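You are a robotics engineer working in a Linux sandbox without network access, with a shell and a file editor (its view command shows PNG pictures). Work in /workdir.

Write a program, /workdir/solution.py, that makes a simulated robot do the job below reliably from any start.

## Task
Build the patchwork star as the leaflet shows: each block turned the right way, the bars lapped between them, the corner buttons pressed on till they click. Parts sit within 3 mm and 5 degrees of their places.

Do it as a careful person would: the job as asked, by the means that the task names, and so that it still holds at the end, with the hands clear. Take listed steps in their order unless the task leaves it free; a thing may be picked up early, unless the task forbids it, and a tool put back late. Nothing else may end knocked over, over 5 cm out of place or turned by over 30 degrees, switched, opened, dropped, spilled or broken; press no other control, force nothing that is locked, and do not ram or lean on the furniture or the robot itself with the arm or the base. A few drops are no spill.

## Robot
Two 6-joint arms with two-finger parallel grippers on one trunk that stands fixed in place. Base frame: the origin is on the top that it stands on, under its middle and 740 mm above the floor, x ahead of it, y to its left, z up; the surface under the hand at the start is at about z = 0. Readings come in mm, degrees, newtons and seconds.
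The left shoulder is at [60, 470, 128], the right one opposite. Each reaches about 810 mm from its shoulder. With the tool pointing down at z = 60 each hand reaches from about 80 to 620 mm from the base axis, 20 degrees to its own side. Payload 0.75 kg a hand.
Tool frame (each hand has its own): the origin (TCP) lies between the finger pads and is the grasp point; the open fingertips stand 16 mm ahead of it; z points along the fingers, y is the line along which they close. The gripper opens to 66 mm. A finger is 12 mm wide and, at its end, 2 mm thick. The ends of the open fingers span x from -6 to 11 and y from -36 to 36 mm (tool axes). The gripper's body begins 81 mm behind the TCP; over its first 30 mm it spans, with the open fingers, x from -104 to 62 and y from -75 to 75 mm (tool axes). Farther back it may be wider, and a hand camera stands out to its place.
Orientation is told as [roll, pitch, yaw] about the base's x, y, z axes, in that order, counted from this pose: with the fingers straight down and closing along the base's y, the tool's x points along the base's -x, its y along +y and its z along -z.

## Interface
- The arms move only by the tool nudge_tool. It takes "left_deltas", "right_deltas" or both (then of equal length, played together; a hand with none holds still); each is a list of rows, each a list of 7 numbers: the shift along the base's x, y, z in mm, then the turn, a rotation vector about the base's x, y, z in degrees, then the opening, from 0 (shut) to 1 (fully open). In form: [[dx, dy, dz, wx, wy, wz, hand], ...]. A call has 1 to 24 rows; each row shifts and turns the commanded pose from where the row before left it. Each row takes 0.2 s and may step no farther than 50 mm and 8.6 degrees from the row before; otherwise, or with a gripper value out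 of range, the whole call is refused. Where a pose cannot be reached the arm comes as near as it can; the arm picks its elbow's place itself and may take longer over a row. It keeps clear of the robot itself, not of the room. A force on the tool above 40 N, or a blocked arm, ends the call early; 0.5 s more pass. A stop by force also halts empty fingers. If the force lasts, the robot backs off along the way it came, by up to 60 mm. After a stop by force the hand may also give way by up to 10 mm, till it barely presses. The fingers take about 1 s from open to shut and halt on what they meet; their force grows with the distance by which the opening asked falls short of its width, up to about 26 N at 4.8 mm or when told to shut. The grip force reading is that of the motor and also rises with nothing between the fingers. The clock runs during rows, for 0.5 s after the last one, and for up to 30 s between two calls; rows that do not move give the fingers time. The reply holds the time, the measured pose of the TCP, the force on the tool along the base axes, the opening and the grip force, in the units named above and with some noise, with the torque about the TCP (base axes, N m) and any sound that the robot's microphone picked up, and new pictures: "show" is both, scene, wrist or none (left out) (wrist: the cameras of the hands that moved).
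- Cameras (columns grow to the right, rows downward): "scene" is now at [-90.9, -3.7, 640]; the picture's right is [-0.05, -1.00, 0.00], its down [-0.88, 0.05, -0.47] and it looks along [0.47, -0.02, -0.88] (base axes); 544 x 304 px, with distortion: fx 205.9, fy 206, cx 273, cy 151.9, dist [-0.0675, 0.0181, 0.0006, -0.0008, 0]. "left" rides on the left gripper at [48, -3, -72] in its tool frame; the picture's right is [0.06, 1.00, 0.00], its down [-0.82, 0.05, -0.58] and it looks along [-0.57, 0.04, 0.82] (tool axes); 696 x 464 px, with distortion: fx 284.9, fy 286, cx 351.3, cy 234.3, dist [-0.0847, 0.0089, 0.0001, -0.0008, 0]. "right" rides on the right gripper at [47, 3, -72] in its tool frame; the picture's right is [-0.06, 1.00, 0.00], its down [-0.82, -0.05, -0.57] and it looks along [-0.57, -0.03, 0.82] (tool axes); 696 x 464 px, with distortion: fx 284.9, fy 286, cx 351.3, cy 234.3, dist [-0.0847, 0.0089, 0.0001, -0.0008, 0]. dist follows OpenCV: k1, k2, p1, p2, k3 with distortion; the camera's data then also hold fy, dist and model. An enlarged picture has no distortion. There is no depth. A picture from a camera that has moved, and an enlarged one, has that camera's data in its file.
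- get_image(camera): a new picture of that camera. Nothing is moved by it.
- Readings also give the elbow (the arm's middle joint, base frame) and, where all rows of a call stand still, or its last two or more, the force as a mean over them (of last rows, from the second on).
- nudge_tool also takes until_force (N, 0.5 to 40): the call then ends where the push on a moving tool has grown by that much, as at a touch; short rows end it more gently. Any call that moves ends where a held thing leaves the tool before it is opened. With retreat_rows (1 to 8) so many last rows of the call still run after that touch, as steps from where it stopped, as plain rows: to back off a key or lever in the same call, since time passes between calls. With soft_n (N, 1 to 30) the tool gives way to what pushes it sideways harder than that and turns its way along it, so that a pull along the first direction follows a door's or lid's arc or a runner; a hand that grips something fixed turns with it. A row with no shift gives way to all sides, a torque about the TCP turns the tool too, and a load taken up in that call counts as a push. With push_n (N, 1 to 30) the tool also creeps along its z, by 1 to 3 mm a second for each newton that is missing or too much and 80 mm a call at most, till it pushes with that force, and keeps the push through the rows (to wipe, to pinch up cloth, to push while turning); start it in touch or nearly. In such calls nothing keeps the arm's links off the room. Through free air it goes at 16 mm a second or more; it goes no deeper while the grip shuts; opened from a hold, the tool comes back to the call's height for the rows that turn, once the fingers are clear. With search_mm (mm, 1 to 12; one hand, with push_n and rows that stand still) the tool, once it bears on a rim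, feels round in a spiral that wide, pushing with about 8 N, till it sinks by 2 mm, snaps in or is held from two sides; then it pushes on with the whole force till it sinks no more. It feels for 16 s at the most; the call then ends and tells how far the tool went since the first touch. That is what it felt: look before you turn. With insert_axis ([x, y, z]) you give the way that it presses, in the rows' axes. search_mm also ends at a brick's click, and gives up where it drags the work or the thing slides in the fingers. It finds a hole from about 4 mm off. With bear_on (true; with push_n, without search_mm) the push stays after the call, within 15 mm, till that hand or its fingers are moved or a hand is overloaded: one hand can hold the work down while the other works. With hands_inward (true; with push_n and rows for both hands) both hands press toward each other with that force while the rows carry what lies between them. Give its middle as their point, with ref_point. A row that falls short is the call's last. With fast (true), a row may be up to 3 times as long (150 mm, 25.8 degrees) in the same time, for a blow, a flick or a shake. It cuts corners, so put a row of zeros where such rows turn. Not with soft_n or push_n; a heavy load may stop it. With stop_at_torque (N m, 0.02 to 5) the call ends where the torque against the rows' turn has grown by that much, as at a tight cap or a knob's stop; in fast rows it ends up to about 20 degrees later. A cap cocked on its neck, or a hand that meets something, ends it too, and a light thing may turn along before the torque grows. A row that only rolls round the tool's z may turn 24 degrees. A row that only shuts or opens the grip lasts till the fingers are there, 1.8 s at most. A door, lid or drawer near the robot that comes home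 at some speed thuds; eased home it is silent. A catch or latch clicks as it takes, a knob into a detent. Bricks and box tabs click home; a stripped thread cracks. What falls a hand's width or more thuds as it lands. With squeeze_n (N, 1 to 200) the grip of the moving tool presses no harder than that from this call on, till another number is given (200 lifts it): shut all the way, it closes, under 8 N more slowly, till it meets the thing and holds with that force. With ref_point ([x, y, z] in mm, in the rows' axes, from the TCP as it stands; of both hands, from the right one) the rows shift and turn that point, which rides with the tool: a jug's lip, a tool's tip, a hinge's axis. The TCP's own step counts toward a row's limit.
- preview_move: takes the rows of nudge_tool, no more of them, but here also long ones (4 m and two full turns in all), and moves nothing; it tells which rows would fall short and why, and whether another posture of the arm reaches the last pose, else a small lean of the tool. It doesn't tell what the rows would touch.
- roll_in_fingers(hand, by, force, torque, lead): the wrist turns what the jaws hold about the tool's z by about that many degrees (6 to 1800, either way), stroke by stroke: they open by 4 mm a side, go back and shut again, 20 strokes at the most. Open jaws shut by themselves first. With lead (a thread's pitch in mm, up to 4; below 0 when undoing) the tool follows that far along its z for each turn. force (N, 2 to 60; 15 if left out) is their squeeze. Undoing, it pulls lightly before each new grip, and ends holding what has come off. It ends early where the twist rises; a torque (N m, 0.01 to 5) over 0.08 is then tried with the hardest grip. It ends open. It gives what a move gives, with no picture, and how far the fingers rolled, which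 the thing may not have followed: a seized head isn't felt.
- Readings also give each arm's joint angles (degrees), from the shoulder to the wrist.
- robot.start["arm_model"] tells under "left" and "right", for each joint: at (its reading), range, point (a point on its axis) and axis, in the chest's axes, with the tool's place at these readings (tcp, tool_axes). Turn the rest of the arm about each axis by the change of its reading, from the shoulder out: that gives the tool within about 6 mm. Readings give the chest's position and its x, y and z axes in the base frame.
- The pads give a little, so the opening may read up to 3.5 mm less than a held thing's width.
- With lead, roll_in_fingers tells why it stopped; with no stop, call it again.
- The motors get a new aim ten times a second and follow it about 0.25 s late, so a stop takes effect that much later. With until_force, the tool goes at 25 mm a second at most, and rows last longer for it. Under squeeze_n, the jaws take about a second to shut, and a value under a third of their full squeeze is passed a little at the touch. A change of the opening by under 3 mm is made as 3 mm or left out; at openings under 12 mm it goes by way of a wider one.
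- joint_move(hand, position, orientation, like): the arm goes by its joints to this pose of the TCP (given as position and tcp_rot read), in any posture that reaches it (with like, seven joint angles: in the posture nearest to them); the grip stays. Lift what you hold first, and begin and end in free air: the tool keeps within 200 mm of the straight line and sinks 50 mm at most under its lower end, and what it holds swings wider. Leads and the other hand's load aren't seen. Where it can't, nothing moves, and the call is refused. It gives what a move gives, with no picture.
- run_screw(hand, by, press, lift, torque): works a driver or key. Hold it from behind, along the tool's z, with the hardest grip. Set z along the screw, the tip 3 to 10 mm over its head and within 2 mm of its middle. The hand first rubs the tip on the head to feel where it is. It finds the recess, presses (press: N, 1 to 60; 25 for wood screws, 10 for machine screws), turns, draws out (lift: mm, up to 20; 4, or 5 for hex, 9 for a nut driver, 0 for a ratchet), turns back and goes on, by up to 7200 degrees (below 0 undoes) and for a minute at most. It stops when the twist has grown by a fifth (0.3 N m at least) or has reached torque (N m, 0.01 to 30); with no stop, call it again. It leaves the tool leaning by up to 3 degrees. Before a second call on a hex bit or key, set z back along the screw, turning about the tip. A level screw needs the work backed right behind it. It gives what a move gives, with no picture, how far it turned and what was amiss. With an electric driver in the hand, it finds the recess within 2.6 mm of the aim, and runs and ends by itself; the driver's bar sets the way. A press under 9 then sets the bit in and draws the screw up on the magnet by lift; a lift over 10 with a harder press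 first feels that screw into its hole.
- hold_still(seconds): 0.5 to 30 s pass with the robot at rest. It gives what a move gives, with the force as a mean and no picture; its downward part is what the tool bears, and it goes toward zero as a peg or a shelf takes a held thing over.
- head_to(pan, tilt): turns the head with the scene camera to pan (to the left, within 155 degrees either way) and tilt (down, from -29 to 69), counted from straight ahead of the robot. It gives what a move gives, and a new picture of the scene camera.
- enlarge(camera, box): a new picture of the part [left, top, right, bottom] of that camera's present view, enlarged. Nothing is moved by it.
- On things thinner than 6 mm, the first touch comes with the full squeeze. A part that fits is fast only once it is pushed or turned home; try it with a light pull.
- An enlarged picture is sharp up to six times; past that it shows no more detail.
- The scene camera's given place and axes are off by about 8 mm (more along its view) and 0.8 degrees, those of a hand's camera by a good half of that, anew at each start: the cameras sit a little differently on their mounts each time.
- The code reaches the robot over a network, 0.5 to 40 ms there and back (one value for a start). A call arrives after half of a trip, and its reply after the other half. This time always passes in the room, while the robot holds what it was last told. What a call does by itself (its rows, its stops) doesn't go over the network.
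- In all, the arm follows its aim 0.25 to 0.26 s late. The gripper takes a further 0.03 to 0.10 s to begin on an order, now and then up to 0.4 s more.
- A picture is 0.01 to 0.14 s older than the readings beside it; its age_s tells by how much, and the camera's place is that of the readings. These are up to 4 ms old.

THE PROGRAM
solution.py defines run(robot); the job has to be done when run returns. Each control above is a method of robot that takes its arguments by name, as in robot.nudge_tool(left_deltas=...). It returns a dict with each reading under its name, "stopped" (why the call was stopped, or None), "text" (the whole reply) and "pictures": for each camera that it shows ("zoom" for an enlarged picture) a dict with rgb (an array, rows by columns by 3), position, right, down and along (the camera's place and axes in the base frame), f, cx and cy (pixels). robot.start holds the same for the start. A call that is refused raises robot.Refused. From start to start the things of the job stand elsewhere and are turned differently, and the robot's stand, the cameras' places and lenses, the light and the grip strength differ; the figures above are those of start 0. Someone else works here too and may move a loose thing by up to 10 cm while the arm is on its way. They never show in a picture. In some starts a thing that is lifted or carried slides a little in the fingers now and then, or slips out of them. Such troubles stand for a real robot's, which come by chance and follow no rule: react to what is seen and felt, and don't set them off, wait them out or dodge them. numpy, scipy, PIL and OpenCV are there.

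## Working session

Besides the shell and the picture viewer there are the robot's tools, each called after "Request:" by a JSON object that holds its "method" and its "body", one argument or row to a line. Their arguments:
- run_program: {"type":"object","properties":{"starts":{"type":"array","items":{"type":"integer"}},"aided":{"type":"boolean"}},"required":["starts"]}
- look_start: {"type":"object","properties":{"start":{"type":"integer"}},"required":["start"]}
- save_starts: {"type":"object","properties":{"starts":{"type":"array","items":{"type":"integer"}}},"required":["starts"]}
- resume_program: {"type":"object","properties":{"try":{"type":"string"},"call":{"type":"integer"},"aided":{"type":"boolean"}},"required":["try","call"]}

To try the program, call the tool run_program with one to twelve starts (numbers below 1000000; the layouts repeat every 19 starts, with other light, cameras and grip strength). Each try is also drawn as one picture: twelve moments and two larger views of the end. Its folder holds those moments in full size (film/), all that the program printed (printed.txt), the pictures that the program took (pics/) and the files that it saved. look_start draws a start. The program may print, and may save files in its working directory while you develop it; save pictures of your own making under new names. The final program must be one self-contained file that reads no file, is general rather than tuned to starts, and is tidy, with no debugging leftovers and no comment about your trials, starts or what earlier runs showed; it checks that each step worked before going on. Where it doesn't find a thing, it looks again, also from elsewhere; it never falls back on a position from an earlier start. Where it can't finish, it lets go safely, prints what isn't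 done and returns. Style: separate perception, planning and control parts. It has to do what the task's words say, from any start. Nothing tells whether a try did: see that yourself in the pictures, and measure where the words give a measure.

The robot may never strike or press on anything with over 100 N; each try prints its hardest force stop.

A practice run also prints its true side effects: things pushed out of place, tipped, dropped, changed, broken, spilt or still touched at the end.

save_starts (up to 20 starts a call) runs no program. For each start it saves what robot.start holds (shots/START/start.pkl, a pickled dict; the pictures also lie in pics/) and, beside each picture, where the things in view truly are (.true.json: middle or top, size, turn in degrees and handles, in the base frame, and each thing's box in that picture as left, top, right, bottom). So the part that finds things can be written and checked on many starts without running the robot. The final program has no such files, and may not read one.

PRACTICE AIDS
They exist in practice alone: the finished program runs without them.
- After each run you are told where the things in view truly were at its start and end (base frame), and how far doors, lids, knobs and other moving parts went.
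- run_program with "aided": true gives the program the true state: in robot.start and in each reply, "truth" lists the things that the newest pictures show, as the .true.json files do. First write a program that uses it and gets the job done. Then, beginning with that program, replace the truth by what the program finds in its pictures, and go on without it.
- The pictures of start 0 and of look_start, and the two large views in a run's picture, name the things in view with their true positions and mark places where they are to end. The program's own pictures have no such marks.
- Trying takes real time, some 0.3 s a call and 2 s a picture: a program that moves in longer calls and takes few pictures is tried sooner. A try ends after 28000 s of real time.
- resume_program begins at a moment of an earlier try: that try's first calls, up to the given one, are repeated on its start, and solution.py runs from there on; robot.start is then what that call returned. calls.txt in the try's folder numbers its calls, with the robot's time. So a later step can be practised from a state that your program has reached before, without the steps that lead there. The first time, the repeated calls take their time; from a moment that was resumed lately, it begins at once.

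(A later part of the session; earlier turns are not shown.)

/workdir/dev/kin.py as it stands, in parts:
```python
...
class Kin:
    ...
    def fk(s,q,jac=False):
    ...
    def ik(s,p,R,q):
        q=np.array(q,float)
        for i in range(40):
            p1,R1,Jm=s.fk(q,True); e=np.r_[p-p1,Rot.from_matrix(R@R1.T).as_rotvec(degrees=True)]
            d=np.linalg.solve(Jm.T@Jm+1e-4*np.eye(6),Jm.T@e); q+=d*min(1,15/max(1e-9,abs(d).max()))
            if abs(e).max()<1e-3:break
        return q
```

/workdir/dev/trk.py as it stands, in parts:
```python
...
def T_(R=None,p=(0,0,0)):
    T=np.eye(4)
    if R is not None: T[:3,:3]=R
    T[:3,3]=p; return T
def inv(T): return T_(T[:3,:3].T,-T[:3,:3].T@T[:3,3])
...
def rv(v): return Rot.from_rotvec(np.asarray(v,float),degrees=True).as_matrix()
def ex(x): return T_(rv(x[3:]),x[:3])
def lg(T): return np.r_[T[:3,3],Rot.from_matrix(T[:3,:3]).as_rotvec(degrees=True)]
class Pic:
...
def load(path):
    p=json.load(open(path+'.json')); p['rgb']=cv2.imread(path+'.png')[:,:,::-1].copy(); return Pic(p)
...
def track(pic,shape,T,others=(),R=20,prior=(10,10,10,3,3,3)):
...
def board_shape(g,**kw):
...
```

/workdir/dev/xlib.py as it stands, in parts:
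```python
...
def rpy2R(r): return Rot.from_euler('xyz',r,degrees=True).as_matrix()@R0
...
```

Request:
{"method": "run_program", "body": {
  "starts": [0,1,7,10],
  "aided": true
}}

```text
start 0: the program ran to its end; ended at 98 s after 56 calls; force stops 0; side effects: none; picture: runs/005_start0/film.png
truly, at the start (base frame, mm): patchwork board middle [385.0, -10.0, 25.0], turned -87.0 degrees; patchwork block middle [260.0, 187.0, 9.0], turned -130.0 degrees; patchwork block middle [399.0, 284.0, 9.0], turned -114.0 degrees; patchwork block middle [471.0, 419.0, 9.0], turned 131.0 degrees; patchwork block middle [183.0, 337.0, 9.0], turned -31.0 degrees; patchwork block middle [467.0, 180.0, 9.0], turned 177.0 degrees; patchwork block middle [309.0, 284.0, 9.0], turned -122.0 degrees; patchwork block middle [370.0, 194.0, 9.0], turned 164.0 degrees; patchwork block middle [346.0, 406.0, 9.0], turned -121.0 degrees; patchwork block middle [485.0, 265.0, 9.0], turned -19.0 degrees; light bar middle [319.0, -166.0, 14.0], turned 0.0 degrees; light bar middle [347.0, -210.0, 14.0], turned 1.0 degrees; light bar middle [326.0, -254.0, 14.0], turned -3.0 degrees; dark bar middle [367.0, -312.0, 14.0], turned -1.0 degrees; dark bar middle [453.0, -360.0, 14.0], turned 1.0 degrees; dark bar middle [338.0, -423.0, 14.0], turned 0.0 degrees
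truly, at the end (base frame, mm): patchwork board middle [385.0, -10.0, 25.0], turned -87.0 degrees; patchwork block middle [260.0, 187.0, 9.0], turned -130.0 degrees; patchwork block middle [399.0, 284.0, 9.0], turned -114.0 degrees; patchwork block middle [471.0, 419.0, 9.0], turned 131.0 degrees; patchwork block middle [183.0, 337.0, 9.0], turned -31.0 degrees; patchwork block middle [467.0, 180.0, 9.0], turned 177.0 degrees; patchwork block middle [309.0, 284.0, 9.0], turned -122.0 degrees; patchwork block middle [370.0, 194.0, 9.0], turned 164.0 degrees; patchwork block middle [346.0, 406.0, 9.0], turned -121.0 degrees; patchwork block middle [485.0, 265.0, 9.0], turned -19.0 degrees; light bar middle [319.0, -166.0, 14.0], turned 0.0 degrees; light bar middle [347.0, -210.0, 14.0], turned 1.0 degrees; light bar middle [326.0, -254.0, 14.0], turned -3.0 degrees; dark bar middle [367.0, -312.0, 14.0], turned -1.0 degrees; dark bar middle [453.0, -360.0, 14.0], turned 1.0 degrees; dark bar middle [338.0, -423.0, 14.0], turned 0.0 degrees
11 gap cmd [385. -10. 100.] pos [386.0, -8.9, 101.3] [-0.5, 23.6, 90.1] F [-0.2, 1.1, 1.2] q [50.9, 34.6, 0.0, 66.3, 16.4, 61.0, 135.4] gap 53.9 0.2
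12 gap cmd [385. -10. 100.] pos [386.4, -8.7, 100.7] [-0.5, 23.5, 90.1] F [-0.1, 0.9, 0.8] q [50.9, 34.6, 0.0, 66.3, 16.3, 61.0, 135.4] gap 40.0 0.1
13 gap cmd [385. -10. 100.] pos [386.5, -8.5, 100.3] [-0.6, 23.4, 90.1] F [-1.1, 0.7, 0.2] q [50.9, 34.7, 0.0, 66.4, 16.2, 61.0, 135.4] gap 22.0 0.1
14 gap cmd [385. -10. 100.] pos [386.5, -8.9, 100.2] [-0.5, 23.6, 90.1] F [0.5, -0.4, 0.8] q [50.9, 34.7, 0.0, 66.4, 16.3, 60.8, 135.4] gap 15.9 0.1
15 gap cmd [385. -10. 100.] pos [386.5, -8.7, 99.7] [-0.6, 23.5, 90.1] F [-1.5, 0.7, 0.0] q [50.9, 34.7, 0.0, 66.4, 16.1, 60.8, 135.4] gap 0.0 20.6
16 gap cmd [385. -10. 100.] pos [386.1, -8.6, 98.4] [-0.4, 23.4, 90.4] F [-0.1, 0.4, 0.9] q [50.9, 34.8, 0.0, 66.6, 16.2, 60.7, 135.6] gap 66.1 0.1
no ik left [345.0, 50.0, 130]
37 gap cmd [385. -10. 100.] pos [385.1, -10.9, 103.7] [0.2, 23.7, -90.0] F [0.2, -0.4, 1.0] q [49.4, 31.2, 0.0, 71.8, 17.5, 59.6, 132.8] gap 53.9 0.1
38 gap cmd [385. -10. 100.] pos [385.0, -11.6, 101.9] [0.1, 23.6, -90.1] F [0.4, 0.8, 1.4] q [49.4, 31.2, 0.0, 72.0, 17.5, 59.5, 132.9] gap 40.0 0.1
39 gap cmd [385. -10. 100.] pos [385.1, -11.9, 101.0] [0.2, 23.4, -90.0] F [-0.6, -1.3, 0.6] q [49.4, 31.3, 0.0, 72.0, 17.3, 59.5, 132.9] gap 22.0 0.0
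40 gap cmd [385. -10. 100.] pos [385.4, -12.3, 100.7] [0.3, 23.3, -90.0] F [-0.6, -1.0, 0.7] q [49.4, 31.3, 0.0, 72.0, 17.1, 59.5, 133.0] gap 15.9 0.1
41 gap cmd [385. -10. 100.] pos [385.4, -12.3, 100.5] [0.3, 23.3, -90.0] F [0.0, -0.9, 0.7] q [49.4, 31.3, 0.0, 72.0, 17.1, 59.5, 133.0] gap 0.0 20.2
42 gap cmd [385. -10. 100.] pos [385.3, -12.2, 100.1] [0.3, 23.3, -90.1] F [0.7, 0.3, 0.3] q [49.4, 31.4, 0.0, 72.1, 17.1, 59.4, 133.0] gap 65.5 0.1
no ik right [345.0, -70.0, 130]
real time 180.46372604370117

start 1: the program ran to its end; ended at 97 s after 56 calls; force stops 0; side effects: none; picture: runs/005_start1/film.png
truly, at the start (base frame, mm): patchwork board middle [345.0, 0.0, 25.0], turned -89.0 degrees; patchwork block middle [169.0, 199.0, 9.0], turned -73.0 degrees; patchwork block middle [332.0, 317.0, 9.0], turned -16.0 degrees; patchwork block middle [434.0, 421.0, 9.0], turned -78.0 degrees; patchwork block middle [228.0, 407.0, 9.0], turned 12.0 degrees; patchwork block middle [432.0, 175.0, 9.0], turned -179.0 degrees; patchwork block middle [178.0, 305.0, 9.0], turned -80.0 degrees; patchwork block middle [339.0, 219.0, 9.0], turned 35.0 degrees; patchwork block middle [307.0, 418.0, 9.0], turned -101.0 degrees; patchwork block middle [434.0, 315.0, 9.0], turned -4.0 degrees; light bar middle [283.0, -173.0, 14.0], turned 3.0 degrees; light bar middle [279.0, -223.0, 14.0], turned 0.0 degrees; light bar middle [315.0, -266.0, 14.0], turned -4.0 degrees; dark bar middle [301.0, -318.0, 14.0], turned 0.0 degrees; dark bar middle [230.0, -365.0, 14.0], turned -2.0 degrees; dark bar middle [321.0, -405.0, 14.0], turned 1.0 degrees
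truly, at the end (base frame, mm): patchwork board middle [345.0, 0.0, 25.0], turned -89.0 degrees; patchwork block middle [169.0, 199.0, 9.0], turned -73.0 degrees; patchwork block middle [332.0, 317.0, 9.0], turned -16.0 degrees; patchwork block middle [434.0, 421.0, 9.0], turned -78.0 degrees; patchwork block middle [228.0, 407.0, 9.0], turned 12.0 degrees; patchwork block middle [432.0, 175.0, 9.0], turned -179.0 degrees; patchwork block middle [178.0, 305.0, 9.0], turned -80.0 degrees; patchwork block middle [339.0, 219.0, 9.0], turned 35.0 degrees; patchwork block middle [307.0, 418.0, 9.0], turned -101.0 degrees; patchwork block middle [434.0, 315.0, 9.0], turned -4.0 degrees; light bar middle [283.0, -173.0, 14.0], turned 3.0 degrees; light bar middle [279.0, -223.0, 14.0], turned 0.0 degrees; light bar middle [315.0, -266.0, 14.0], turned -4.0 degrees; dark bar middle [301.0, -318.0, 14.0], turned 0.0 degrees; dark bar middle [230.0, -365.0, 14.0], turned -2.0 degrees; dark bar middle [321.0, -405.0, 14.0], turned 1.0 degrees
11 gap cmd [345.   0. 100.] pos [344.9, 1.7, 102.8] [-0.7, 23.6, 90.0] F [-0.3, 0.6, 0.7] q [54.0, 27.5, 0.0, 78.1, 15.9, 55.5, 137.3] gap 54.0 0.0
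12 gap cmd [345.   0. 100.] pos [344.8, 1.8, 102.4] [-0.8, 23.5, 90.0] F [-0.2, 0.0, 0.6] q [54.0, 27.5, 0.0, 78.1, 15.7, 55.5, 137.3] gap 40.0 0.0
13 gap cmd [345.   0. 100.] pos [344.1, 1.4, 102.3] [-0.6, 23.6, 89.9] F [-0.3, 1.4, 0.2] q [54.0, 27.6, 0.0, 78.1, 16.0, 55.5, 137.1] gap 22.0 0.0
14 gap cmd [345.   0. 100.] pos [344.3, 1.6, 102.0] [-0.7, 23.5, 89.9] F [0.0, 1.0, -0.3] q [54.0, 27.6, 0.0, 78.1, 15.9, 55.5, 137.1] gap 16.0 0.0
15 gap cmd [345.   0. 100.] pos [344.2, 1.0, 101.8] [-0.7, 23.7, 89.9] F [0.8, -1.0, 2.2] q [54.0, 27.6, 0.0, 78.2, 16.1, 55.3, 137.0] gap 0.0 25.6
16 gap cmd [345.   0. 100.] pos [345.0, 1.7, 101.1] [-0.7, 23.4, 90.3] F [-1.2, 0.5, 0.4] q [54.0, 27.6, 0.0, 78.2, 15.6, 55.3, 137.6] gap 65.9 0.0
no ik left [305.0, 60.0, 130]
37 gap cmd [345.   0. 100.] pos [345.4, -1.9, 103.1] [0.4, 23.7, -90.3] F [-0.5, 0.2, 0.5] q [53.8, 27.5, 0.0, 78.2, 16.2, 55.6, 137.2] gap 54.0 0.0
38 gap cmd [345.   0. 100.] pos [345.3, -2.4, 102.6] [0.5, 23.6, -90.3] F [1.3, -0.4, 0.1] q [53.9, 27.5, 0.0, 78.2, 16.0, 55.5, 137.3] gap 40.0 0.1
39 gap cmd [345.   0. 100.] pos [344.9, -2.5, 100.6] [0.4, 23.4, -90.4] F [-0.2, 0.8, 0.9] q [53.9, 27.6, 0.0, 78.4, 16.0, 55.5, 137.3] gap 22.0 0.0
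40 gap cmd [345.   0. 100.] pos [344.9, -2.6, 99.7] [0.4, 23.5, -90.4] F [0.8, 0.7, 1.2] q [53.9, 27.6, 0.0, 78.5, 16.0, 55.3, 137.3] gap 16.0 0.1
41 gap cmd [345.   0. 100.] pos [344.9, -2.6, 99.3] [0.4, 23.5, -90.4] F [1.5, 1.3, 1.0] q [53.9, 27.6, 0.0, 78.6, 16.0, 55.2, 137.3] gap 0.0 26.6
42 gap cmd [345.   0. 100.] pos [344.8, -2.7, 99.2] [0.4, 23.4, -90.4] F [-0.1, -0.2, -0.7] q [53.9, 27.6, 0.0, 78.6, 16.0, 55.2, 137.3] gap 65.7 0.1
no ik right [305.0, -60.0, 130]
real time 182.08029222488403

start 7: the program ran to its end; ended at 102 s after 57 calls; force stops 0; side effects: none; picture: runs/005_start7/film.png
truly, at the start (base frame, mm): patchwork board middle [401.0, 32.0, 25.0], turned -89.0 degrees; patchwork block middle [202.0, 152.0, 9.0], turned -101.0 degrees; patchwork block middle [369.0, 274.0, 9.0], turned 1.0 degrees; patchwork block middle [469.0, 426.0, 9.0], turned -100.0 degrees; patchwork block middle [256.0, 398.0, 9.0], turned -26.0 degrees; patchwork block middle [480.0, 212.0, 9.0], turned 178.0 degrees; patchwork block middle [196.0, 289.0, 9.0], turned -100.0 degrees; patchwork block middle [294.0, 221.0, 9.0], turned 169.0 degrees; patchwork block middle [336.0, 399.0, 9.0], turned -86.0 degrees; patchwork block middle [469.0, 295.0, 9.0], turned -2.0 degrees; light bar middle [348.0, -151.0, 14.0], turned 12.0 degrees; light bar middle [347.0, -217.0, 14.0], turned -4.0 degrees; light bar middle [382.0, -261.0, 14.0], turned 0.0 degrees; dark bar middle [343.0, -300.0, 14.0], turned -2.0 degrees; dark bar middle [413.0, -338.0, 14.0], turned -1.0 degrees; dark bar middle [280.0, -385.0, 14.0], turned -5.0 degrees
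truly, at the end (base frame, mm): patchwork board middle [401.0, 32.0, 25.0], turned -89.0 degrees; patchwork block middle [202.0, 152.0, 9.0], turned -101.0 degrees; patchwork block middle [369.0, 274.0, 9.0], turned 1.0 degrees; patchwork block middle [469.0, 426.0, 9.0], turned -100.0 degrees; patchwork block middle [256.0, 398.0, 9.0], turned -26.0 degrees; patchwork block middle [480.0, 212.0, 9.0], turned 178.0 degrees; patchwork block middle [196.0, 289.0, 9.0], turned -100.0 degrees; patchwork block middle [294.0, 221.0, 9.0], turned 169.0 degrees; patchwork block middle [336.0, 399.0, 9.0], turned -86.0 degrees; patchwork block middle [469.0, 295.0, 9.0], turned -2.0 degrees; light bar middle [348.0, -151.0, 14.0], turned 12.0 degrees; light bar middle [347.0, -217.0, 14.0], turned -4.0 degrees; light bar middle [382.0, -261.0, 14.0], turned 0.0 degrees; dark bar middle [343.0, -300.0, 14.0], turned -2.0 degrees; dark bar middle [413.0, -338.0, 14.0], turned -1.0 degrees; dark bar middle [280.0, -385.0, 14.0], turned -5.0 degrees
11 gap cmd [401.  32. 100.] pos [402.7, 33.7, 103.4] [-0.4, 23.9, 90.2] F [0.4, -0.9, 0.7] q [46.2, 29.9, 0.0, 74.0, 18.7, 59.3, 129.1] gap 54.1 0.0
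12 gap cmd [401.  32. 100.] pos [402.6, 33.8, 103.0] [-0.4, 23.9, 90.2] F [0.9, -0.1, 0.8] q [46.2, 30.0, 0.0, 74.1, 18.7, 59.3, 129.1] gap 40.0 0.1
13 gap cmd [401.  32. 100.] pos [402.4, 33.7, 102.1] [-0.3, 23.8, 90.2] F [-0.3, 0.1, 1.1] q [46.2, 30.0, 0.0, 74.1, 18.7, 59.3, 129.1] gap 21.9 0.0
14 gap cmd [401.  32. 100.] pos [402.3, 33.7, 101.8] [-0.3, 23.8, 90.2] F [-0.8, 1.7, 0.0] q [46.2, 30.1, 0.0, 74.1, 18.7, 59.3, 129.2] gap 16.0 0.1
15 gap cmd [401.  32. 100.] pos [402.3, 33.7, 101.6] [-0.3, 23.8, 90.2] F [-0.7, 0.3, 0.2] q [46.2, 30.1, 0.0, 74.1, 18.7, 59.3, 129.2] gap 0.0 15.7
16 gap cmd [401.  32. 100.] pos [401.8, 34.3, 101.3] [-0.1, 23.6, 90.3] F [-1.8, 0.6, -0.1] q [46.2, 30.1, 0.0, 74.1, 18.7, 59.5, 129.2] gap 66.0 0.0
38 gap cmd [401.  32. 100.] pos [400.5, 30.7, 100.0] [0.2, 23.4, -90.3] F [-0.3, -0.3, 0.5] q [51.2, 41.3, 0.0, 54.6, 15.5, 66.1, 137.4] gap 54.1 0.1
39 gap cmd [401.  32. 100.] pos [400.5, 30.7, 99.8] [0.2, 23.3, -90.3] F [-0.1, -0.3, 1.3] q [51.2, 41.3, 0.0, 54.6, 15.5, 66.0, 137.4] gap 40.0 0.1
40 gap cmd [401.  32. 100.] pos [400.4, 30.6, 99.5] [0.2, 23.3, -90.3] F [-0.8, 0.1, 0.5] q [51.2, 41.3, 0.0, 54.6, 15.5, 66.0, 137.4] gap 21.9 0.1
41 gap cmd [401.  32. 100.] pos [400.4, 30.7, 99.2] [0.2, 23.3, -90.4] F [-0.1, 0.2, 0.4] q [51.2, 41.3, 0.0, 54.6, 15.5, 66.0, 137.4] gap 16.0 0.0
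42 gap cmd [401.  32. 100.] pos [400.4, 30.7, 99.0] [0.2, 23.3, -90.4] F [-0.3, -0.8, 0.8] q [51.2, 41.4, 0.0, 54.6, 15.5, 66.0, 137.4] gap 0.0 15.4
43 gap cmd [401.  32. 100.] pos [400.4, 30.7, 98.8] [0.1, 23.3, -90.4] F [-0.5, -1.3, 0.7] q [51.2, 41.4, 0.0, 54.6, 15.5, 66.0, 137.4] gap 66.0 0.1
no ik right [361.0, -28.0, 130]
real time 189.19008779525757

start 10: the program ran to its end; ended at 98 s after 56 calls; force stops 0; side effects: none; picture: runs/005_start10/film.png
truly, at the start (base frame, mm): patchwork board middle [364.0, 28.0, 25.0], turned 90.0 degrees; patchwork block middle [313.0, 199.0, 9.0], turned -83.0 degrees; patchwork block middle [403.0, 279.0, 9.0], turned 6.0 degrees; patchwork block middle [517.0, 426.0, 9.0], turned -106.0 degrees; patchwork block middle [159.0, 314.0, 9.0], turned 40.0 degrees; patchwork block middle [510.0, 205.0, 9.0], turned 176.0 degrees; patchwork block middle [271.0, 334.0, 9.0], turned -71.0 degrees; patchwork block middle [390.0, 205.0, 9.0], turned 178.0 degrees; patchwork block middle [359.0, 415.0, 9.0], turned -83.0 degrees; patchwork block middle [489.0, 336.0, 9.0], turned -19.0 degrees; light bar middle [308.0, -138.0, 14.0], turned 3.0 degrees; light bar middle [403.0, -221.0, 14.0], turned -4.0 degrees; light bar middle [356.0, -269.0, 14.0], turned -2.0 degrees; dark bar middle [376.0, -314.0, 14.0], turned 1.0 degrees; dark bar middle [380.0, -354.0, 14.0], turned 0.0 degrees; dark bar middle [321.0, -422.0, 14.0], turned 18.0 degrees
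truly, at the end (base frame, mm): patchwork board middle [364.0, 28.0, 25.0], turned 90.0 degrees; patchwork block middle [313.0, 199.0, 9.0], turned -83.0 degrees; patchwork block middle [403.0, 279.0, 9.0], turned 6.0 degrees; patchwork block middle [517.0, 426.0, 9.0], turned -106.0 degrees; patchwork block middle [159.0, 314.0, 9.0], turned 40.0 degrees; patchwork block middle [510.0, 205.0, 9.0], turned 176.0 degrees; patchwork block middle [271.0, 334.0, 9.0], turned -71.0 degrees; patchwork block middle [390.0, 205.0, 9.0], turned 178.0 degrees; patchwork block middle [359.0, 415.0, 9.0], turned -83.0 degrees; patchwork block middle [489.0, 336.0, 9.0], turned -19.0 degrees; light bar middle [308.0, -138.0, 14.0], turned 3.0 degrees; light bar middle [403.0, -221.0, 14.0], turned -4.0 degrees; light bar middle [356.0, -269.0, 14.0], turned -2.0 degrees; dark bar middle [376.0, -314.0, 14.0], turned 1.0 degrees; dark bar middle [380.0, -354.0, 14.0], turned 0.0 degrees; dark bar middle [321.0, -422.0, 14.0], turned 18.0 degrees
11 gap cmd [364.  28. 100.] pos [363.4, 31.7, 103.9] [-0.6, 23.9, 90.1] F [-0.5, -0.1, 0.9] q [49.9, 25.0, 0.0, 82.1, 17.9, 55.1, 132.1] gap 54.1 0.0
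12 gap cmd [364.  28. 100.] pos [363.1, 32.5, 102.7] [-0.5, 23.7, 90.1] F [-0.9, -0.2, 1.4] q [49.9, 25.0, 0.0, 82.3, 17.9, 55.1, 132.1] gap 39.9 0.1
13 gap cmd [364.  28. 100.] pos [363.2, 32.6, 102.4] [-0.6, 23.6, 90.1] F [-0.7, 0.4, -1.0] q [49.9, 25.0, 0.0, 82.3, 17.8, 55.1, 132.1] gap 22.1 0.1
14 gap cmd [364.  28. 100.] pos [363.4, 32.8, 102.2] [-0.6, 23.6, 90.1] F [-0.7, 0.9, 0.0] q [49.9, 25.0, 0.0, 82.3, 17.7, 55.1, 132.1] gap 15.8 0.1
15 gap cmd [364.  28. 100.] pos [363.5, 32.8, 102.0] [-0.7, 23.5, 90.0] F [0.4, 0.6, 0.3] q [49.9, 25.0, 0.0, 82.3, 17.6, 55.1, 132.1] gap 0.0 23.9
16 gap cmd [364.  28. 100.] pos [363.3, 32.7, 101.8] [-0.6, 23.5, 90.2] F [-1.6, 0.9, 0.4] q [49.9, 25.1, 0.0, 82.3, 17.6, 55.1, 132.3] gap 66.0 0.2
no ik left [324.0, 88.0, 130]
37 gap cmd [364.  28. 100.] pos [362.5, 26.9, 101.9] [0.7, 23.7, -90.0] F [0.7, 0.0, 1.0] q [54.2, 34.5, 0.0, 66.5, 15.1, 60.0, 139.0] gap 54.1 0.1
38 gap cmd [364.  28. 100.] pos [361.7, 26.2, 99.5] [0.3, 23.3, -90.1] F [-2.2, -3.2, 0.8] q [54.2, 34.7, 0.0, 66.5, 15.1, 60.2, 139.0] gap 39.9 0.1
39 gap cmd [364.  28. 100.] pos [361.7, 26.2, 99.4] [0.3, 23.3, -90.1] F [-0.6, -0.7, -0.1] q [54.2, 34.7, 0.0, 66.5, 15.1, 60.2, 139.0] gap 22.1 0.0
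40 gap cmd [364.  28. 100.] pos [361.8, 26.3, 99.2] [0.4, 23.3, -90.1] F [-0.5, 0.5, 1.4] q [54.2, 34.7, 0.0, 66.5, 15.1, 60.2, 139.0] gap 15.8 0.1
41 gap cmd [364.  28. 100.] pos [361.7, 26.2, 98.9] [0.3, 23.3, -90.1] F [0.4, -0.6, 0.2] q [54.2, 34.7, 0.0, 66.5, 15.1, 60.2, 139.0] gap 0.0 23.5
42 gap cmd [364.  28. 100.] pos [361.7, 26.1, 98.6] [0.3, 23.3, -90.1] F [0.5, 0.2, 0.1] q [54.2, 34.7, 0.0, 66.5, 15.1, 60.2, 139.0] gap 66.0 0.0
no ik right [324.0, -32.0, 130]
real time 180.61826610565186
```

```bash
cd /workdir; ls runs; for d in runs/*; do tail -1 $d/printed.txt 2>/dev/null | cut -c1-100; done
```

```text
002_start1
003_start0
004_start0
005_start0
005_start1
005_start10
005_start7
{'position': array([-90.9,  -3.6, 640. ]), 'right': array([-0.0523, -0.9986,  0.    ]), 'down': arra
real time 211.84165692329407
real time 180.46372604370117
real time 182.08029222488403
real time 180.61826610565186
real time 189.19008779525757
```

```bash
cd /workdir; cat >> dev/trk.py <<'E'
def logpic(entry,cam):
    p=dict(entry[2]['pictures'][cam]); p['rgb']=cv2.imdecode(p['rgb'],1); return Pic(p)
E
cat > tmp/fit2.py <<'E'
import sys,time,pickle; sys.path.insert(0,'dev'); from trk import *
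np.set_printoptions(suppress=True,precision=2,linewidth=200)
g={'P': 71.0, 't': 10, 'B': 121.31, 's': 9.87, 'hs': 7.37, 'w': 8.02, 'L': 114.13, 'hn': 13.04, 'm': 27.02, 'hb': 27.27, 'r': 2.88, 'r2': 2.75, 'hp': 10.58, 'H': 47.5}
sh=board_shape(g); out=[]
for st in (0,1,7,10):
    L=pickle.load(open(f'runs/005_start{st}/log.pkl','rb'))
    b=[t for t in L[0][2]['truth'] if t['name']=='patchwork board'][0]; TB=T_(rv([0,0,b['yaw']]),(*b['centre'][:2],0))
    E={'left':np.eye(4),'right':np.eye(4)}
    for k,l in enumerate(L):
        if not l[3] or not isinstance(l[3]['tag'],tuple): continue
        h=l[3]['tag'][1]; p=logpic(l,h); best=None
        for n,w in enumerate([None]+[(a,b,c) for a in(0,-4,4) for b in (0,-4,4) for c in (0,-4,4)]):
            T,f=track(p,sh,(E[h] if w is None else ex([0,0,0,*w]))@inv(p.T)@TB,R=20)
            sc=(f['w']>.4).mean()
            if best is None or sc>best[2]: best=(T,f,sc)
            if sc>.88: break
        T,f,sc=best; T,f=track(p,sh,T,R=6); E[h]=T@inv(TB)@p.T
        Tw=TB@inv(T); out.append((st,k,h,T,TB,sc))
        if st in(0,1) and l[3]['tag'][0]=='view':print(st,k,h,n,len(f['w']),sc.round(2),'err',Tw[:3,3]-p.T[:3,3],lg(Tw@inv(p.T))[3:],'in cam',lg(inv(p.T)@Tw))
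pickle.dump(out,open('tmp/views.pkl','wb'))
print([(o[0],o[1],o[5].round(2)) for o in out if o[5]<.88])
E
time python3 tmp/fit2.py | awk 'NR%2==0 || NR>70'
```

```text
0 6 left 0 819 0.97 err [ -0.09 -10.18 -12.16] [-1.09 -2.24  3.07] in cam [-10.08  -7.7    9.52  -2.18   0.78  -3.21]
0 8 left 0 841 0.97 err [  0.3   -7.62 -13.51] [-0.1  -1.95  3.52] in cam [-5.81 -9.96 10.38 -1.08 -0.12 -3.88]
0 10 left 0 789 0.99 err [ 1.   -5.59 -9.92] [-0.51 -0.95  3.3 ] in cam [-0.82 -7.49  8.59  0.62 -0.25 -3.41]
0 18 left 0 700 0.99 err [  0.94  -5.46 -10.47] [-0.4  -1.    3.27] in cam [-0.94 -7.68  8.97  0.57 -0.23 -3.39]
0 20 left 0 847 0.98 err [  1.07  -5.42 -10.34] [-0.49 -0.93  3.33] in cam [-0.92 -7.44  9.02  0.61 -0.21 -3.44]
0 22 left 0 775 0.98 err [ 0.19 -5.43 -9.91] [-0.86 -0.87  3.14] in cam [-0.14 -7.5   8.45  0.99 -0.1  -3.22]
0 24 left 0 946 0.98 err [ -0.21 -10.19 -12.99] [-1.25 -2.29  3.35] in cam [-10.15  -8.22  10.1   -2.2    0.79  -3.54]
0 26 left 0 1147 0.98 err [-3.9  -2.11 -8.36] [-2.21 -2.03  2.17] in cam [ 1.9   2.28  8.99  1.86  2.74 -1.67]
0 28 left 0 484 0.99 err [-4.87 -2.15 -8.93] [-2.44 -1.9   1.87] in cam [ 1.94  3.15  9.72  1.74  2.86 -1.35]
0 31 right 0 975 0.95 err [ 2.91 -5.43  1.47] [-1.44  0.68  2.36] in cam [-5.26  3.46  0.65  0.6   0.15 -2.78]
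0 33 right 0 1160 0.95 err [ 3.68 -5.6   1.4 ] [-2.02  0.36  2.07] in cam [-5.43  3.59  2.12  0.25  0.27 -2.9 ]
0 35 right 0 1022 0.96 err [-0.85 -2.13 -1.65] [-1.19 -0.51  2.57] in cam [-0.71  1.94  1.92 -1.23  0.87 -2.45]
0 43 right 0 738 0.97 err [-0.96 -2.17 -0.93] [-1.15 -0.31  2.6 ] in cam [-0.81  1.98  1.39 -1.19  0.9  -2.44]
0 45 right 0 697 0.97 err [-0.77 -1.9  -1.03] [-1.21 -0.29  2.58] in cam [-0.64  1.68  1.42 -1.25  0.88 -2.42]
0 47 right 0 647 0.93 err [-0.94 -1.69 -0.65] [-0.9   0.05  2.68] in cam [-0.82  1.57  1.01 -0.97  0.55 -2.6 ]
0 49 right 0 445 0.96 err [-0.94 -2.13 -0.5 ] [-0.99 -0.33  2.75] in cam [-0.79  2.01  0.99 -1.06  0.97 -2.57]
0 51 right 0 1054 0.92 err [ 7.48 -1.42  2.86] [-1.81  0.7   2.34] in cam [-7.48  0.93 -3.06  1.91  1.78 -1.56]
0 53 right 0 797 0.94 err [3.69 2.7  0.51] [-2.48  0.34  1.78] in cam [-2.92 -3.31 -1.29 -0.15  2.81 -1.21]
0 55 right 1 965 0.93 err [ 3.44 -5.12  1.67] [-1.37  0.73  2.33] in cam [-4.97  3.91  0.86  0.59  0.18 -2.73]
1 6 left 0 870 0.97 err [ 8.01  8.48 -8.02] [-2.21  3.24 -0.6 ] in cam [ 8.03  2.35 11.42  3.39 -1.96 -0.7 ]
1 8 left 0 837 0.98 err [ 2.54 10.38 -6.69] [-2.91  2.87 -0.63] in cam [ 4.8   6.24  9.85  4.06 -0.1   0.78]
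1 10 left 0 748 0.99 err [ 1.36  8.7  -7.93] [-2.53  2.16 -0.06] in cam [-1.99  6.87  9.44  2.4   2.25  0.55]
1 18 left 0 662 0.98 err [ 1.67  8.78 -8.17] [-2.45  2.28  0.07] in cam [-2.41  6.67  9.82  2.32  2.36  0.53]
1 20 left 0 792 0.99 err [ 1.32  8.49 -8.48] [-2.46  2.26 -0.09] in cam [-1.97  6.51  9.97  2.31  2.34  0.61]
1 22 left 0 769 0.98 err [ 1.76  8.2  -9.78] [-1.81  2.49  0.12] in cam [-2.41  5.82 11.25  1.67  2.55  0.47]
1 24 left 0 987 0.97 err [ 7.46  8.48 -8.12] [-2.08  3.41 -1.16] in cam [ 8.    1.85 11.22  3.54 -2.17 -0.13]
1 26 left 0 1024 0.97 err [ -0.48   1.54 -18.81] [-1.04  3.63 -0.95] in cam [-1.47 -3.38 18.52 -3.69  0.58  1.11]
1 28 left 0 440 0.98 err [ -0.37   3.33 -19.  ] [-0.39  3.47 -0.28] in cam [-3.13 -3.51 18.71 -3.48  0.13  0.35]
1 31 right 4 1018 0.95 err [-12.84   4.08   5.32] [ 4.84 -1.29 -3.35] in cam [  3.31  -7.61 -11.87  -0.99   2.08   5.57]
1 33 right 0 1192 0.92 err [-16.9    5.24   6.63] [ 5.49  0.24 -2.34] in cam [  4.28  -5.92 -17.43   0.54   1.72   5.69]
1 35 right 0 1021 0.95 err [-9.28 -0.49 13.65] [ 3.99 -0.49 -4.74] in cam [ -9.6    2.64 -13.17   4.13  -0.29   4.64]
1 43 right 0 854 0.97 err [-9.4   0.8  14.05] [ 4.01 -0.79 -4.73] in cam [ -9.67   2.65 -13.63   4.13  -0.44   4.66]
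1 45 right 0 934 0.95 err [-9.1   1.03 13.86] [ 4.   -0.68 -4.7 ] in cam [ -9.47   2.34 -13.45   4.14  -0.52   4.6 ]
1 47 right 0 757 0.92 err [-7.8  -0.57 13.04] [ 3.5  -1.4  -5.09] in cam [ -8.11   3.7  -12.33   3.73   0.12   5.12]
1 49 right 0 573 0.95 err [-9.65  1.64 13.65] [ 3.94 -0.99 -4.96] in cam [-10.06   1.93 -13.31   4.11  -0.34   4.91]
1 50 right 2 1004 0.89 err [-12.89   3.58   5.6 ] [ 4.9  -1.26 -3.38] in cam [  2.71  -7.5  -12.11  -0.93   2.12   5.63]
1 51 right 27 1055 0.88 err [-8.04  3.65  2.94] [ 4.59 -1.34 -3.7 ] in cam [ 8.35  4.07 -0.47 -4.78 -2.84  2.36]
1 52 right 7 1062 0.95 err [-12.64   8.79   7.27] [ 5.34 -0.17 -1.52] in cam [-7.88 14.4  -4.51 -0.2  -5.53  0.41]
1 53 right 0 956 0.96 err [-12.5    7.98   7.76] [ 5.57 -0.09 -1.87] in cam [-7.07 14.29 -5.11 -0.28 -5.82  0.71]
1 54 right 0 458 0.98 err [-14.39   9.25   6.18] [ 5.35  0.39 -1.6 ] in cam [-8.35 15.83 -3.26 -0.71 -5.53  0.54]
1 55 right 4 1007 0.96 err [-12.79   3.87   5.64] [ 4.84 -1.39 -3.39] in cam [  3.1   -7.42 -12.07  -1.07   2.09   5.6 ]
[(0, 41, np.float64(0.86)), (1, 51, np.float64(0.88))]
real	0m22.750s
user	0m22.380s
sys	0m0.185s
```

```bash
cd /workdir; cat > tmp/fit3.py <<'E'
import sys,time,pickle; sys.path.insert(0,'dev'); from trk import *; from kin import *
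from xlib import rpy2R
np.set_printoptions(suppress=True,precision=2,linewidth=200)
V=pickle.load(open('tmp/views.pkl','rb'))
def grav(K,q):
    # gravity torque per joint from point masses at elbow, wrist, hand
    R=np.eye(3); t=np.zeros(3); A=[];P=[];M=[]
    for k in range(6):
        a=R@K.ax[k]; p=R@K.pt[k]+t; A.append(a);P.append(p)
        r=Rot.from_rotvec(a*np.radians(q[k]-K.at[k])).as_matrix(); R=r@R; t=r@(t-p)+p
    tcp=R@K.p+t; Rt=R@K.R
    ms=[(1,.8,(P[1]+P[2])/2),(2,.7,(P[2]+P[4])/2),(3,.3,P[4]),(5,.8,tcp+Rt@[-10,0,-100])]
    return np.array([sum(m*9.81e-3*np.cross(c-P[k],[0,0,-1])@A[k] for j,m,c in ms if j>=k) for k in range(6)])
for st in (0,1,7,10):
    L=pickle.load(open(f'runs/005_start{st}/log.pkl','rb'))
    for h in('left','right'):
        K=Kin(L[0][2],h); D=[]
        for s,k,hh,T,TB,sc in V:
            if s!=st or hh!=h or sc<.88: continue
            r=L[k][2]; p=r['pictures'][h]; Tt=T_(rpy2R(r[h+'_tcp_rot']),r[h+'_position']); q=K.ik(Tt[:3,3],Tt[:3,:3],np.array(r[h+'_joint angles'])[J])
            U,_,W=np.linalg.svd(np.c_[p['right'],p['down'],p['along']]); Tc=T_(U@W,p['position'])
            qc=K.ik(*L[k][3]['cmd'][h],q)
            D.append((q,inv(Tt)@Tc,T,grav(K,q),qc-q,k))
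        M=np.mean([lg(d[1]) for d in D],0); M=ex(M)
        for mode in ('off','off+comp','all'):
            def res(x,raw=False):
                o=[]
                for q,_,T,g,dq,k in D:
                    d=x[:6].copy()
                    if mode!='off': d+=x[15:21]*g
                    if mode=='all': d+=x[21:27]*np.tanh(dq/.1)
                    p,R=K.fk(q+d); Tc=T_(R,p)@M@ex(x[6:12]); Tb=TB@ex([x[12],x[13],0,0,0,x[14]])
                    e=lg(inv(Tc@inv(M))@Tb@inv(T)@inv(M)); o.append(e*[1,1,1,4,4,4])
                if raw: return np.array(o)/[1,1,1,4,4,4]
                return np.r_[np.concatenate(o),x[:6]/3*.5,x[6:9]/4*.5,x[9:12]/.4*.5,x[12:15]/.3*.5,x[15:21]/1*.5,x[21:27]*.5]
            r=least_squares(res,np.zeros(27)); x=r.x
            print(st,h,mode,'rms',res(x,True).std(0),'off',x[:6],'mount',x[6:12], *(('comp',x[15:21]) if mode!='off' else ()),*(('bl',x[21:27]) if mode=='all' else ()))
print(D[0][3],D[5][3],lg(M))
E
time python3 tmp/fit3.py
```

```text
0 left off rms [9.89 8.34 4.5  2.68 1.57 0.46] off [  0.44  -8.36  10.14   1.38  -3.79 -14.76] mount [ 3.24 -9.46 30.04 -0.62  3.74  2.92]
0 left off+comp rms [11.77  9.24  4.83  2.54  1.6   0.43] off [ -0.47 -15.11   3.37   1.97  -6.08 -19.16] mount [  2.95 -16.64  34.38   0.58   4.03   3.23] comp [-0.    0.6   1.73  3.47 29.26  0.44]
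0 left all rms [12.68 10.85  5.63  2.11  1.56  0.51] off [ -1.04 -13.48  -3.73   1.95  -7.8  -21.57] mount [  5.29 -16.43  24.51   1.62   4.92   3.88] comp [-0.    0.46  3.57  6.25 19.04  0.27] bl [-0.12 -0.2  -0.27  0.17 -2.71  0.26]
0 right off rms [9.78 7.41 3.2  2.26 1.43 0.9 ] off [  3.49   4.47  -7.73   1.1    4.19 -18.03] mount [-5.36 -1.24  0.85 -0.54 -3.43 -2.75]
0 right off+comp rms [10.39  8.36  4.04  2.35  1.28  0.73] off [  3.1    4.89  -1.1    1.15   1.72 -20.54] mount [-4.5  -1.8  -3.24 -0.1  -3.34 -2.75] comp [-0.    0.01 -1.6  -3.89 23.67 -0.04]
0 right all rms [10.8   8.65  4.26  2.29  1.48  0.85] off [  2.9    4.85  -5.57   0.87   2.67 -22.05] mount [-5.33 -6.05  3.87  0.82 -3.8  -3.1 ] comp [-0.   -0.   -0.91  1.8  20.21  0.53] bl [-0.08  0.01 -0.12  0.04 -1.64 -1.27]
1 left off rms [8.98 7.63 3.88 2.26 1.45 0.92] off [-4.44 -2.14  5.86  2.09 -3.85 14.16] mount [-0.13  5.83 -0.78  2.02 -3.18 -2.55]
1 left off+comp rms [10.09  9.25  4.86  2.    1.56  0.51] off [-3.84 -1.91 -2.28  1.67 -2.05 17.59] mount [-0.58  7.2   0.84  1.84 -3.24 -2.66] comp [  0.    -0.08   2.01   8.09 -18.5    0.34]
1 left all rms [10.61 10.78  5.23  1.98  1.26  0.69] off [-3.28 -2.68  1.39  1.78 -1.81 20.13] mount [-4.18 10.46 -2.29  1.49 -4.83 -3.79] comp [ -0.     0.07   1.23   5.68 -10.73   0.2 ] bl [ 0.07 -0.16 -0.14  0.9   2.61  1.21]
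1 right off rms [9.84 7.54 4.79 2.34 1.34 1.2 ] off [ -0.08   2.5   -6.94   5.31  -0.54 -15.58] mount [-7.97 -3.36 10.43 -1.76 -4.13 -3.17]
1 right off+comp rms [11.21  9.22  5.97  2.24  1.19  0.87] off [ -0.86   2.98  -9.63   6.16  -3.13 -19.76] mount [-7.04 -5.24  6.91 -1.38 -4.2  -3.32] comp [ 0.   -0.03  0.66 -5.68 24.65 -0.37]
1 right all rms [11.47  9.71  6.14  2.06  1.25  0.98] off [ -1.     3.   -11.04   5.59  -2.19 -20.68] mount [-8.23 -6.95 13.59 -1.47 -4.68 -3.67] comp [-0.   -0.07  0.82  0.61 20.38  0.09] bl [-0.01  0.07 -0.06  1.14 -0.56 -0.86]
7 left off rms [9.04 8.53 3.66 2.23 1.38 0.73] off [ 4.79 -1.43  5.06 -5.2  -4.25 17.29] mount [ 0.11  7.52 -9.48  1.8  -3.45 -2.81]
7 left off+comp rms [9.76 9.42 4.34 2.18 1.55 0.4 ] off [  5.28   3.26 -13.39  -5.36  -1.7   20.23] mount [-0.68  8.29 -6.94  1.65 -3.61 -2.97] comp [ -0.    -0.59   4.33   6.32 -21.09   0.13]
7 left all rms [10.03 10.28  4.64  2.08  1.43  0.56] off [ 5.56  2.49 -9.88 -5.28 -1.81 21.16] mount [-1.72  9.46 -8.34  1.62 -4.47 -3.59] comp [  0.    -0.46   3.51   5.88 -11.19  -0.02] bl [ 0.29  0.06 -0.2   0.68  1.27  0.7 ]
7 right off rms [9.1  7.99 4.56 2.46 1.55 0.4 ] off [  3.31  -5.67   6.4    2.63  -4.03 -16.61] mount [-8.16 -8.36 14.   -1.01 -3.62 -2.83]
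7 right off+comp rms [11.02  8.5   5.23  2.38  1.52  0.44] off [  2.52  -5.88 -18.36   3.25  -6.18 -20.63] mount [ -7.48 -15.    17.97   0.07  -3.93  -3.14] comp [-0.   -0.15  6.02  2.3  23.08  0.24]
7 right all rms [11.04  8.73  5.67  2.38  1.6   0.5 ] off [  2.34  -5.99 -17.74   3.17  -6.41 -21.46] mount [ -8.71 -16.44  17.55   0.59  -4.36  -3.45] comp [-0.   -0.13  5.78  4.38 18.05  0.27] bl [-0.04  0.07  0.27 -0.03 -1.34 -0.2 ]
10 left off rms [0.36 0.25 0.27 0.08 0.08 0.07] off [-0.98 -0.06 -0.24  1.89  1.31 -1.23] mount [-1.23  4.26 -2.    0.36  0.16  0.15]
10 left off+comp rms [0.34 0.23 0.28 0.07 0.08 0.05] off [-1.   -0.21 -0.61  1.88  1.26 -1.27] mount [-1.25  4.07 -1.8   0.4   0.17  0.16] comp [-0.    0.01  0.09  0.26  0.82  0.04]
10 left all rms [0.32 0.23 0.25 0.06 0.08 0.04] off [-1.02 -0.02 -0.81  1.9   1.17 -1.27] mount [-1.16  4.21 -2.32  0.4   0.18  0.17] comp [ 0.   -0.01  0.15  0.07  0.67 -0.  ] bl [-0.02  0.02  0.03 -0.03 -0.02  0.05]
10 right off rms [0.3  0.2  0.25 0.06 0.07 0.04] off [-0.25  0.62 -0.92 -0.39  1.87 -2.08] mount [ 2.55 -2.8   1.15 -0.37  0.3   0.14]
10 right off+comp rms [0.27 0.19 0.25 0.06 0.07 0.04] off [-0.26  0.9  -0.58 -0.39  1.82 -2.14] mount [ 2.53 -2.81  1.05 -0.36  0.3   0.14] comp [ 0.   -0.03 -0.09 -0.1   0.55 -0.  ]
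10 right all rms [0.27 0.18 0.25 0.06 0.08 0.04] off [-0.26  0.9  -0.6  -0.4   1.85 -2.16] mount [ 2.48 -2.9   1.17 -0.34  0.28  0.13] comp [-0.   -0.03 -0.09 -0.08  0.39  0.  ] bl [ 0.    0.    0.   -0.02 -0.03 -0.03]
[0.   8.64 4.31 0.06 0.04 0.  ] [ 0.    9.11  4.4  -0.13  0.19  0.  ] [ 47.51   3.01 -71.07 -26.92 -28.52  90.14]
real	0m32.970s
user	0m33.045s
sys	0m0.072s
```

```bash
cd /workdir; sed -i 's/            r=L\[k\]\[2\]; p=/            TB0=TB; r=L[k][2]; p=/; s/Tb=TB@ex/Tb=TB0@ex/' tmp/fit3.py; sed -i "s/for mode in ('off','off+comp','all')/for mode in ('off','all')/" tmp/fit3.py; python3 tmp/fit3.py
```

```text
0 left off rms [0.35 0.31 0.25 0.07 0.07 0.07] off [ 0.96 -0.3   0.76 -1.42 -2.33  3.72] mount [-2.72 -3.65  9.65 -0.04 -0.15 -0.16]
0 left all rms [0.26 0.28 0.23 0.07 0.07 0.05] off [ 0.97 -0.37 -0.16 -1.42 -2.38  3.74] mount [-2.76 -3.88  9.94  0.02 -0.14 -0.15] comp [-0.   -0.    0.24  0.33  0.5   0.01] bl [ 0.   -0.01 -0.04 -0.02 -0.03  0.03]
0 right off rms [0.28 0.23 0.32 0.07 0.08 0.06] off [-0.27  0.75 -0.81 -0.55  1.54 -2.15] mount [-1.55  1.72 -3.09  0.21  0.09  0.03]
0 right all rms [0.24 0.22 0.21 0.07 0.08 0.06] off [-0.26  1.37 -1.18 -0.56  1.54 -2.18] mount [-1.57  1.8  -3.22  0.18  0.1   0.04] comp [-0.   -0.07  0.08 -0.18  0.04  0.05] bl [ 0.01 -0.   -0.01  0.02 -0.01 -0.  ]
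1 left off rms [0.39 0.29 0.24 0.09 0.1  0.07] off [-1.47 -0.48  0.95  4.15 -0.55 -2.74] mount [ 3.07  0.69 12.13  0.07  0.19  0.16]
1 left all rms [0.32 0.28 0.23 0.08 0.1  0.06] off [-1.44 -0.73  0.51  4.14 -0.65 -2.69] mount [ 3.1   0.71 11.92  0.08  0.19  0.16] comp [0.   0.03 0.13 0.16 0.21 0.05] bl [ 0.03 -0.02 -0.03  0.04 -0.03  0.09]
1 right off rms [0.94 0.6  0.32 0.1  0.12 0.16] off [ 0.85 -1.63  2.57  1.37 -5.37  2.74] mount [-4.82  2.51 -6.31 -0.02  0.11  0.19]
1 right all rms [0.69 0.55 0.44 0.12 0.15 0.09] off [ 0.87 -2.27  0.75  1.34 -5.44  2.84] mount [-4.85  2.31 -6.12  0.    0.08  0.16] comp [ 0.    0.06  0.47  0.7  -0.18  0.04] bl [ 0.03 -0.02 -0.03  0.04 -0.06  0.13]
7 left off rms [0.47 0.32 0.2  0.08 0.08 0.1 ] off [ 1.52 -0.36  0.47 -2.64 -2.32  0.51] mount [ 1.45  0.6   6.9  -0.27 -0.17 -0.15]
7 left all rms [0.33 0.31 0.23 0.08 0.08 0.05] off [ 1.51 -0.57 -0.49 -2.64 -2.45  0.52] mount [ 1.55  0.42  6.76 -0.22 -0.14 -0.13] comp [-0.    0.01  0.26  0.24  0.39 -0.01] bl [ 0.02 -0.    0.   -0.02 -0.05  0.1 ]
7 right off rms [0.73 0.45 0.35 0.09 0.07 0.12] off [ 1.04 -1.02  1.52 -0.58 -3.87  1.06] mount [-2.72 -2.57 -2.64 -0.42  0.08  0.11]
7 right all rms [0.51 0.46 0.39 0.09 0.09 0.07] off [ 1.04 -1.21 -1.45 -0.57 -3.97  1.09] mount [-2.64 -3.19 -1.9  -0.37  0.07  0.1 ] comp [ 0.   -0.01  0.76  0.72  0.55  0.01] bl [ 0.02 -0.   -0.03  0.03  0.01  0.11]
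10 left off rms [0.36 0.25 0.27 0.08 0.08 0.07] off [-0.98 -0.06 -0.24  1.89  1.31 -1.23] mount [-1.23  4.26 -2.    0.36  0.16  0.15]
10 left all rms [0.32 0.23 0.25 0.06 0.08 0.04] off [-1.02 -0.02 -0.81  1.9   1.17 -1.27] mount [-1.16  4.21 -2.32  0.4   0.18  0.17] comp [ 0.   -0.01  0.15  0.07  0.67 -0.  ] bl [-0.02  0.02  0.03 -0.03 -0.02  0.05]
10 right off rms [0.3  0.2  0.25 0.06 0.07 0.04] off [-0.25  0.62 -0.92 -0.39  1.87 -2.08] mount [ 2.55 -2.8   1.15 -0.37  0.3   0.14]
10 right all rms [0.27 0.18 0.25 0.06 0.08 0.04] off [-0.26  0.9  -0.6  -0.4   1.85 -2.16] mount [ 2.48 -2.9   1.17 -0.34  0.28  0.13] comp [-0.   -0.03 -0.09 -0.08  0.39  0.  ] bl [ 0.    0.    0.   -0.02 -0.03 -0.03]
[0.   8.64 4.31 0.06 0.04 0.  ] [ 0.    9.11  4.4  -0.13  0.19  0.  ] [ 47.51   3.01 -71.07 -26.92 -28.52  90.14]
```

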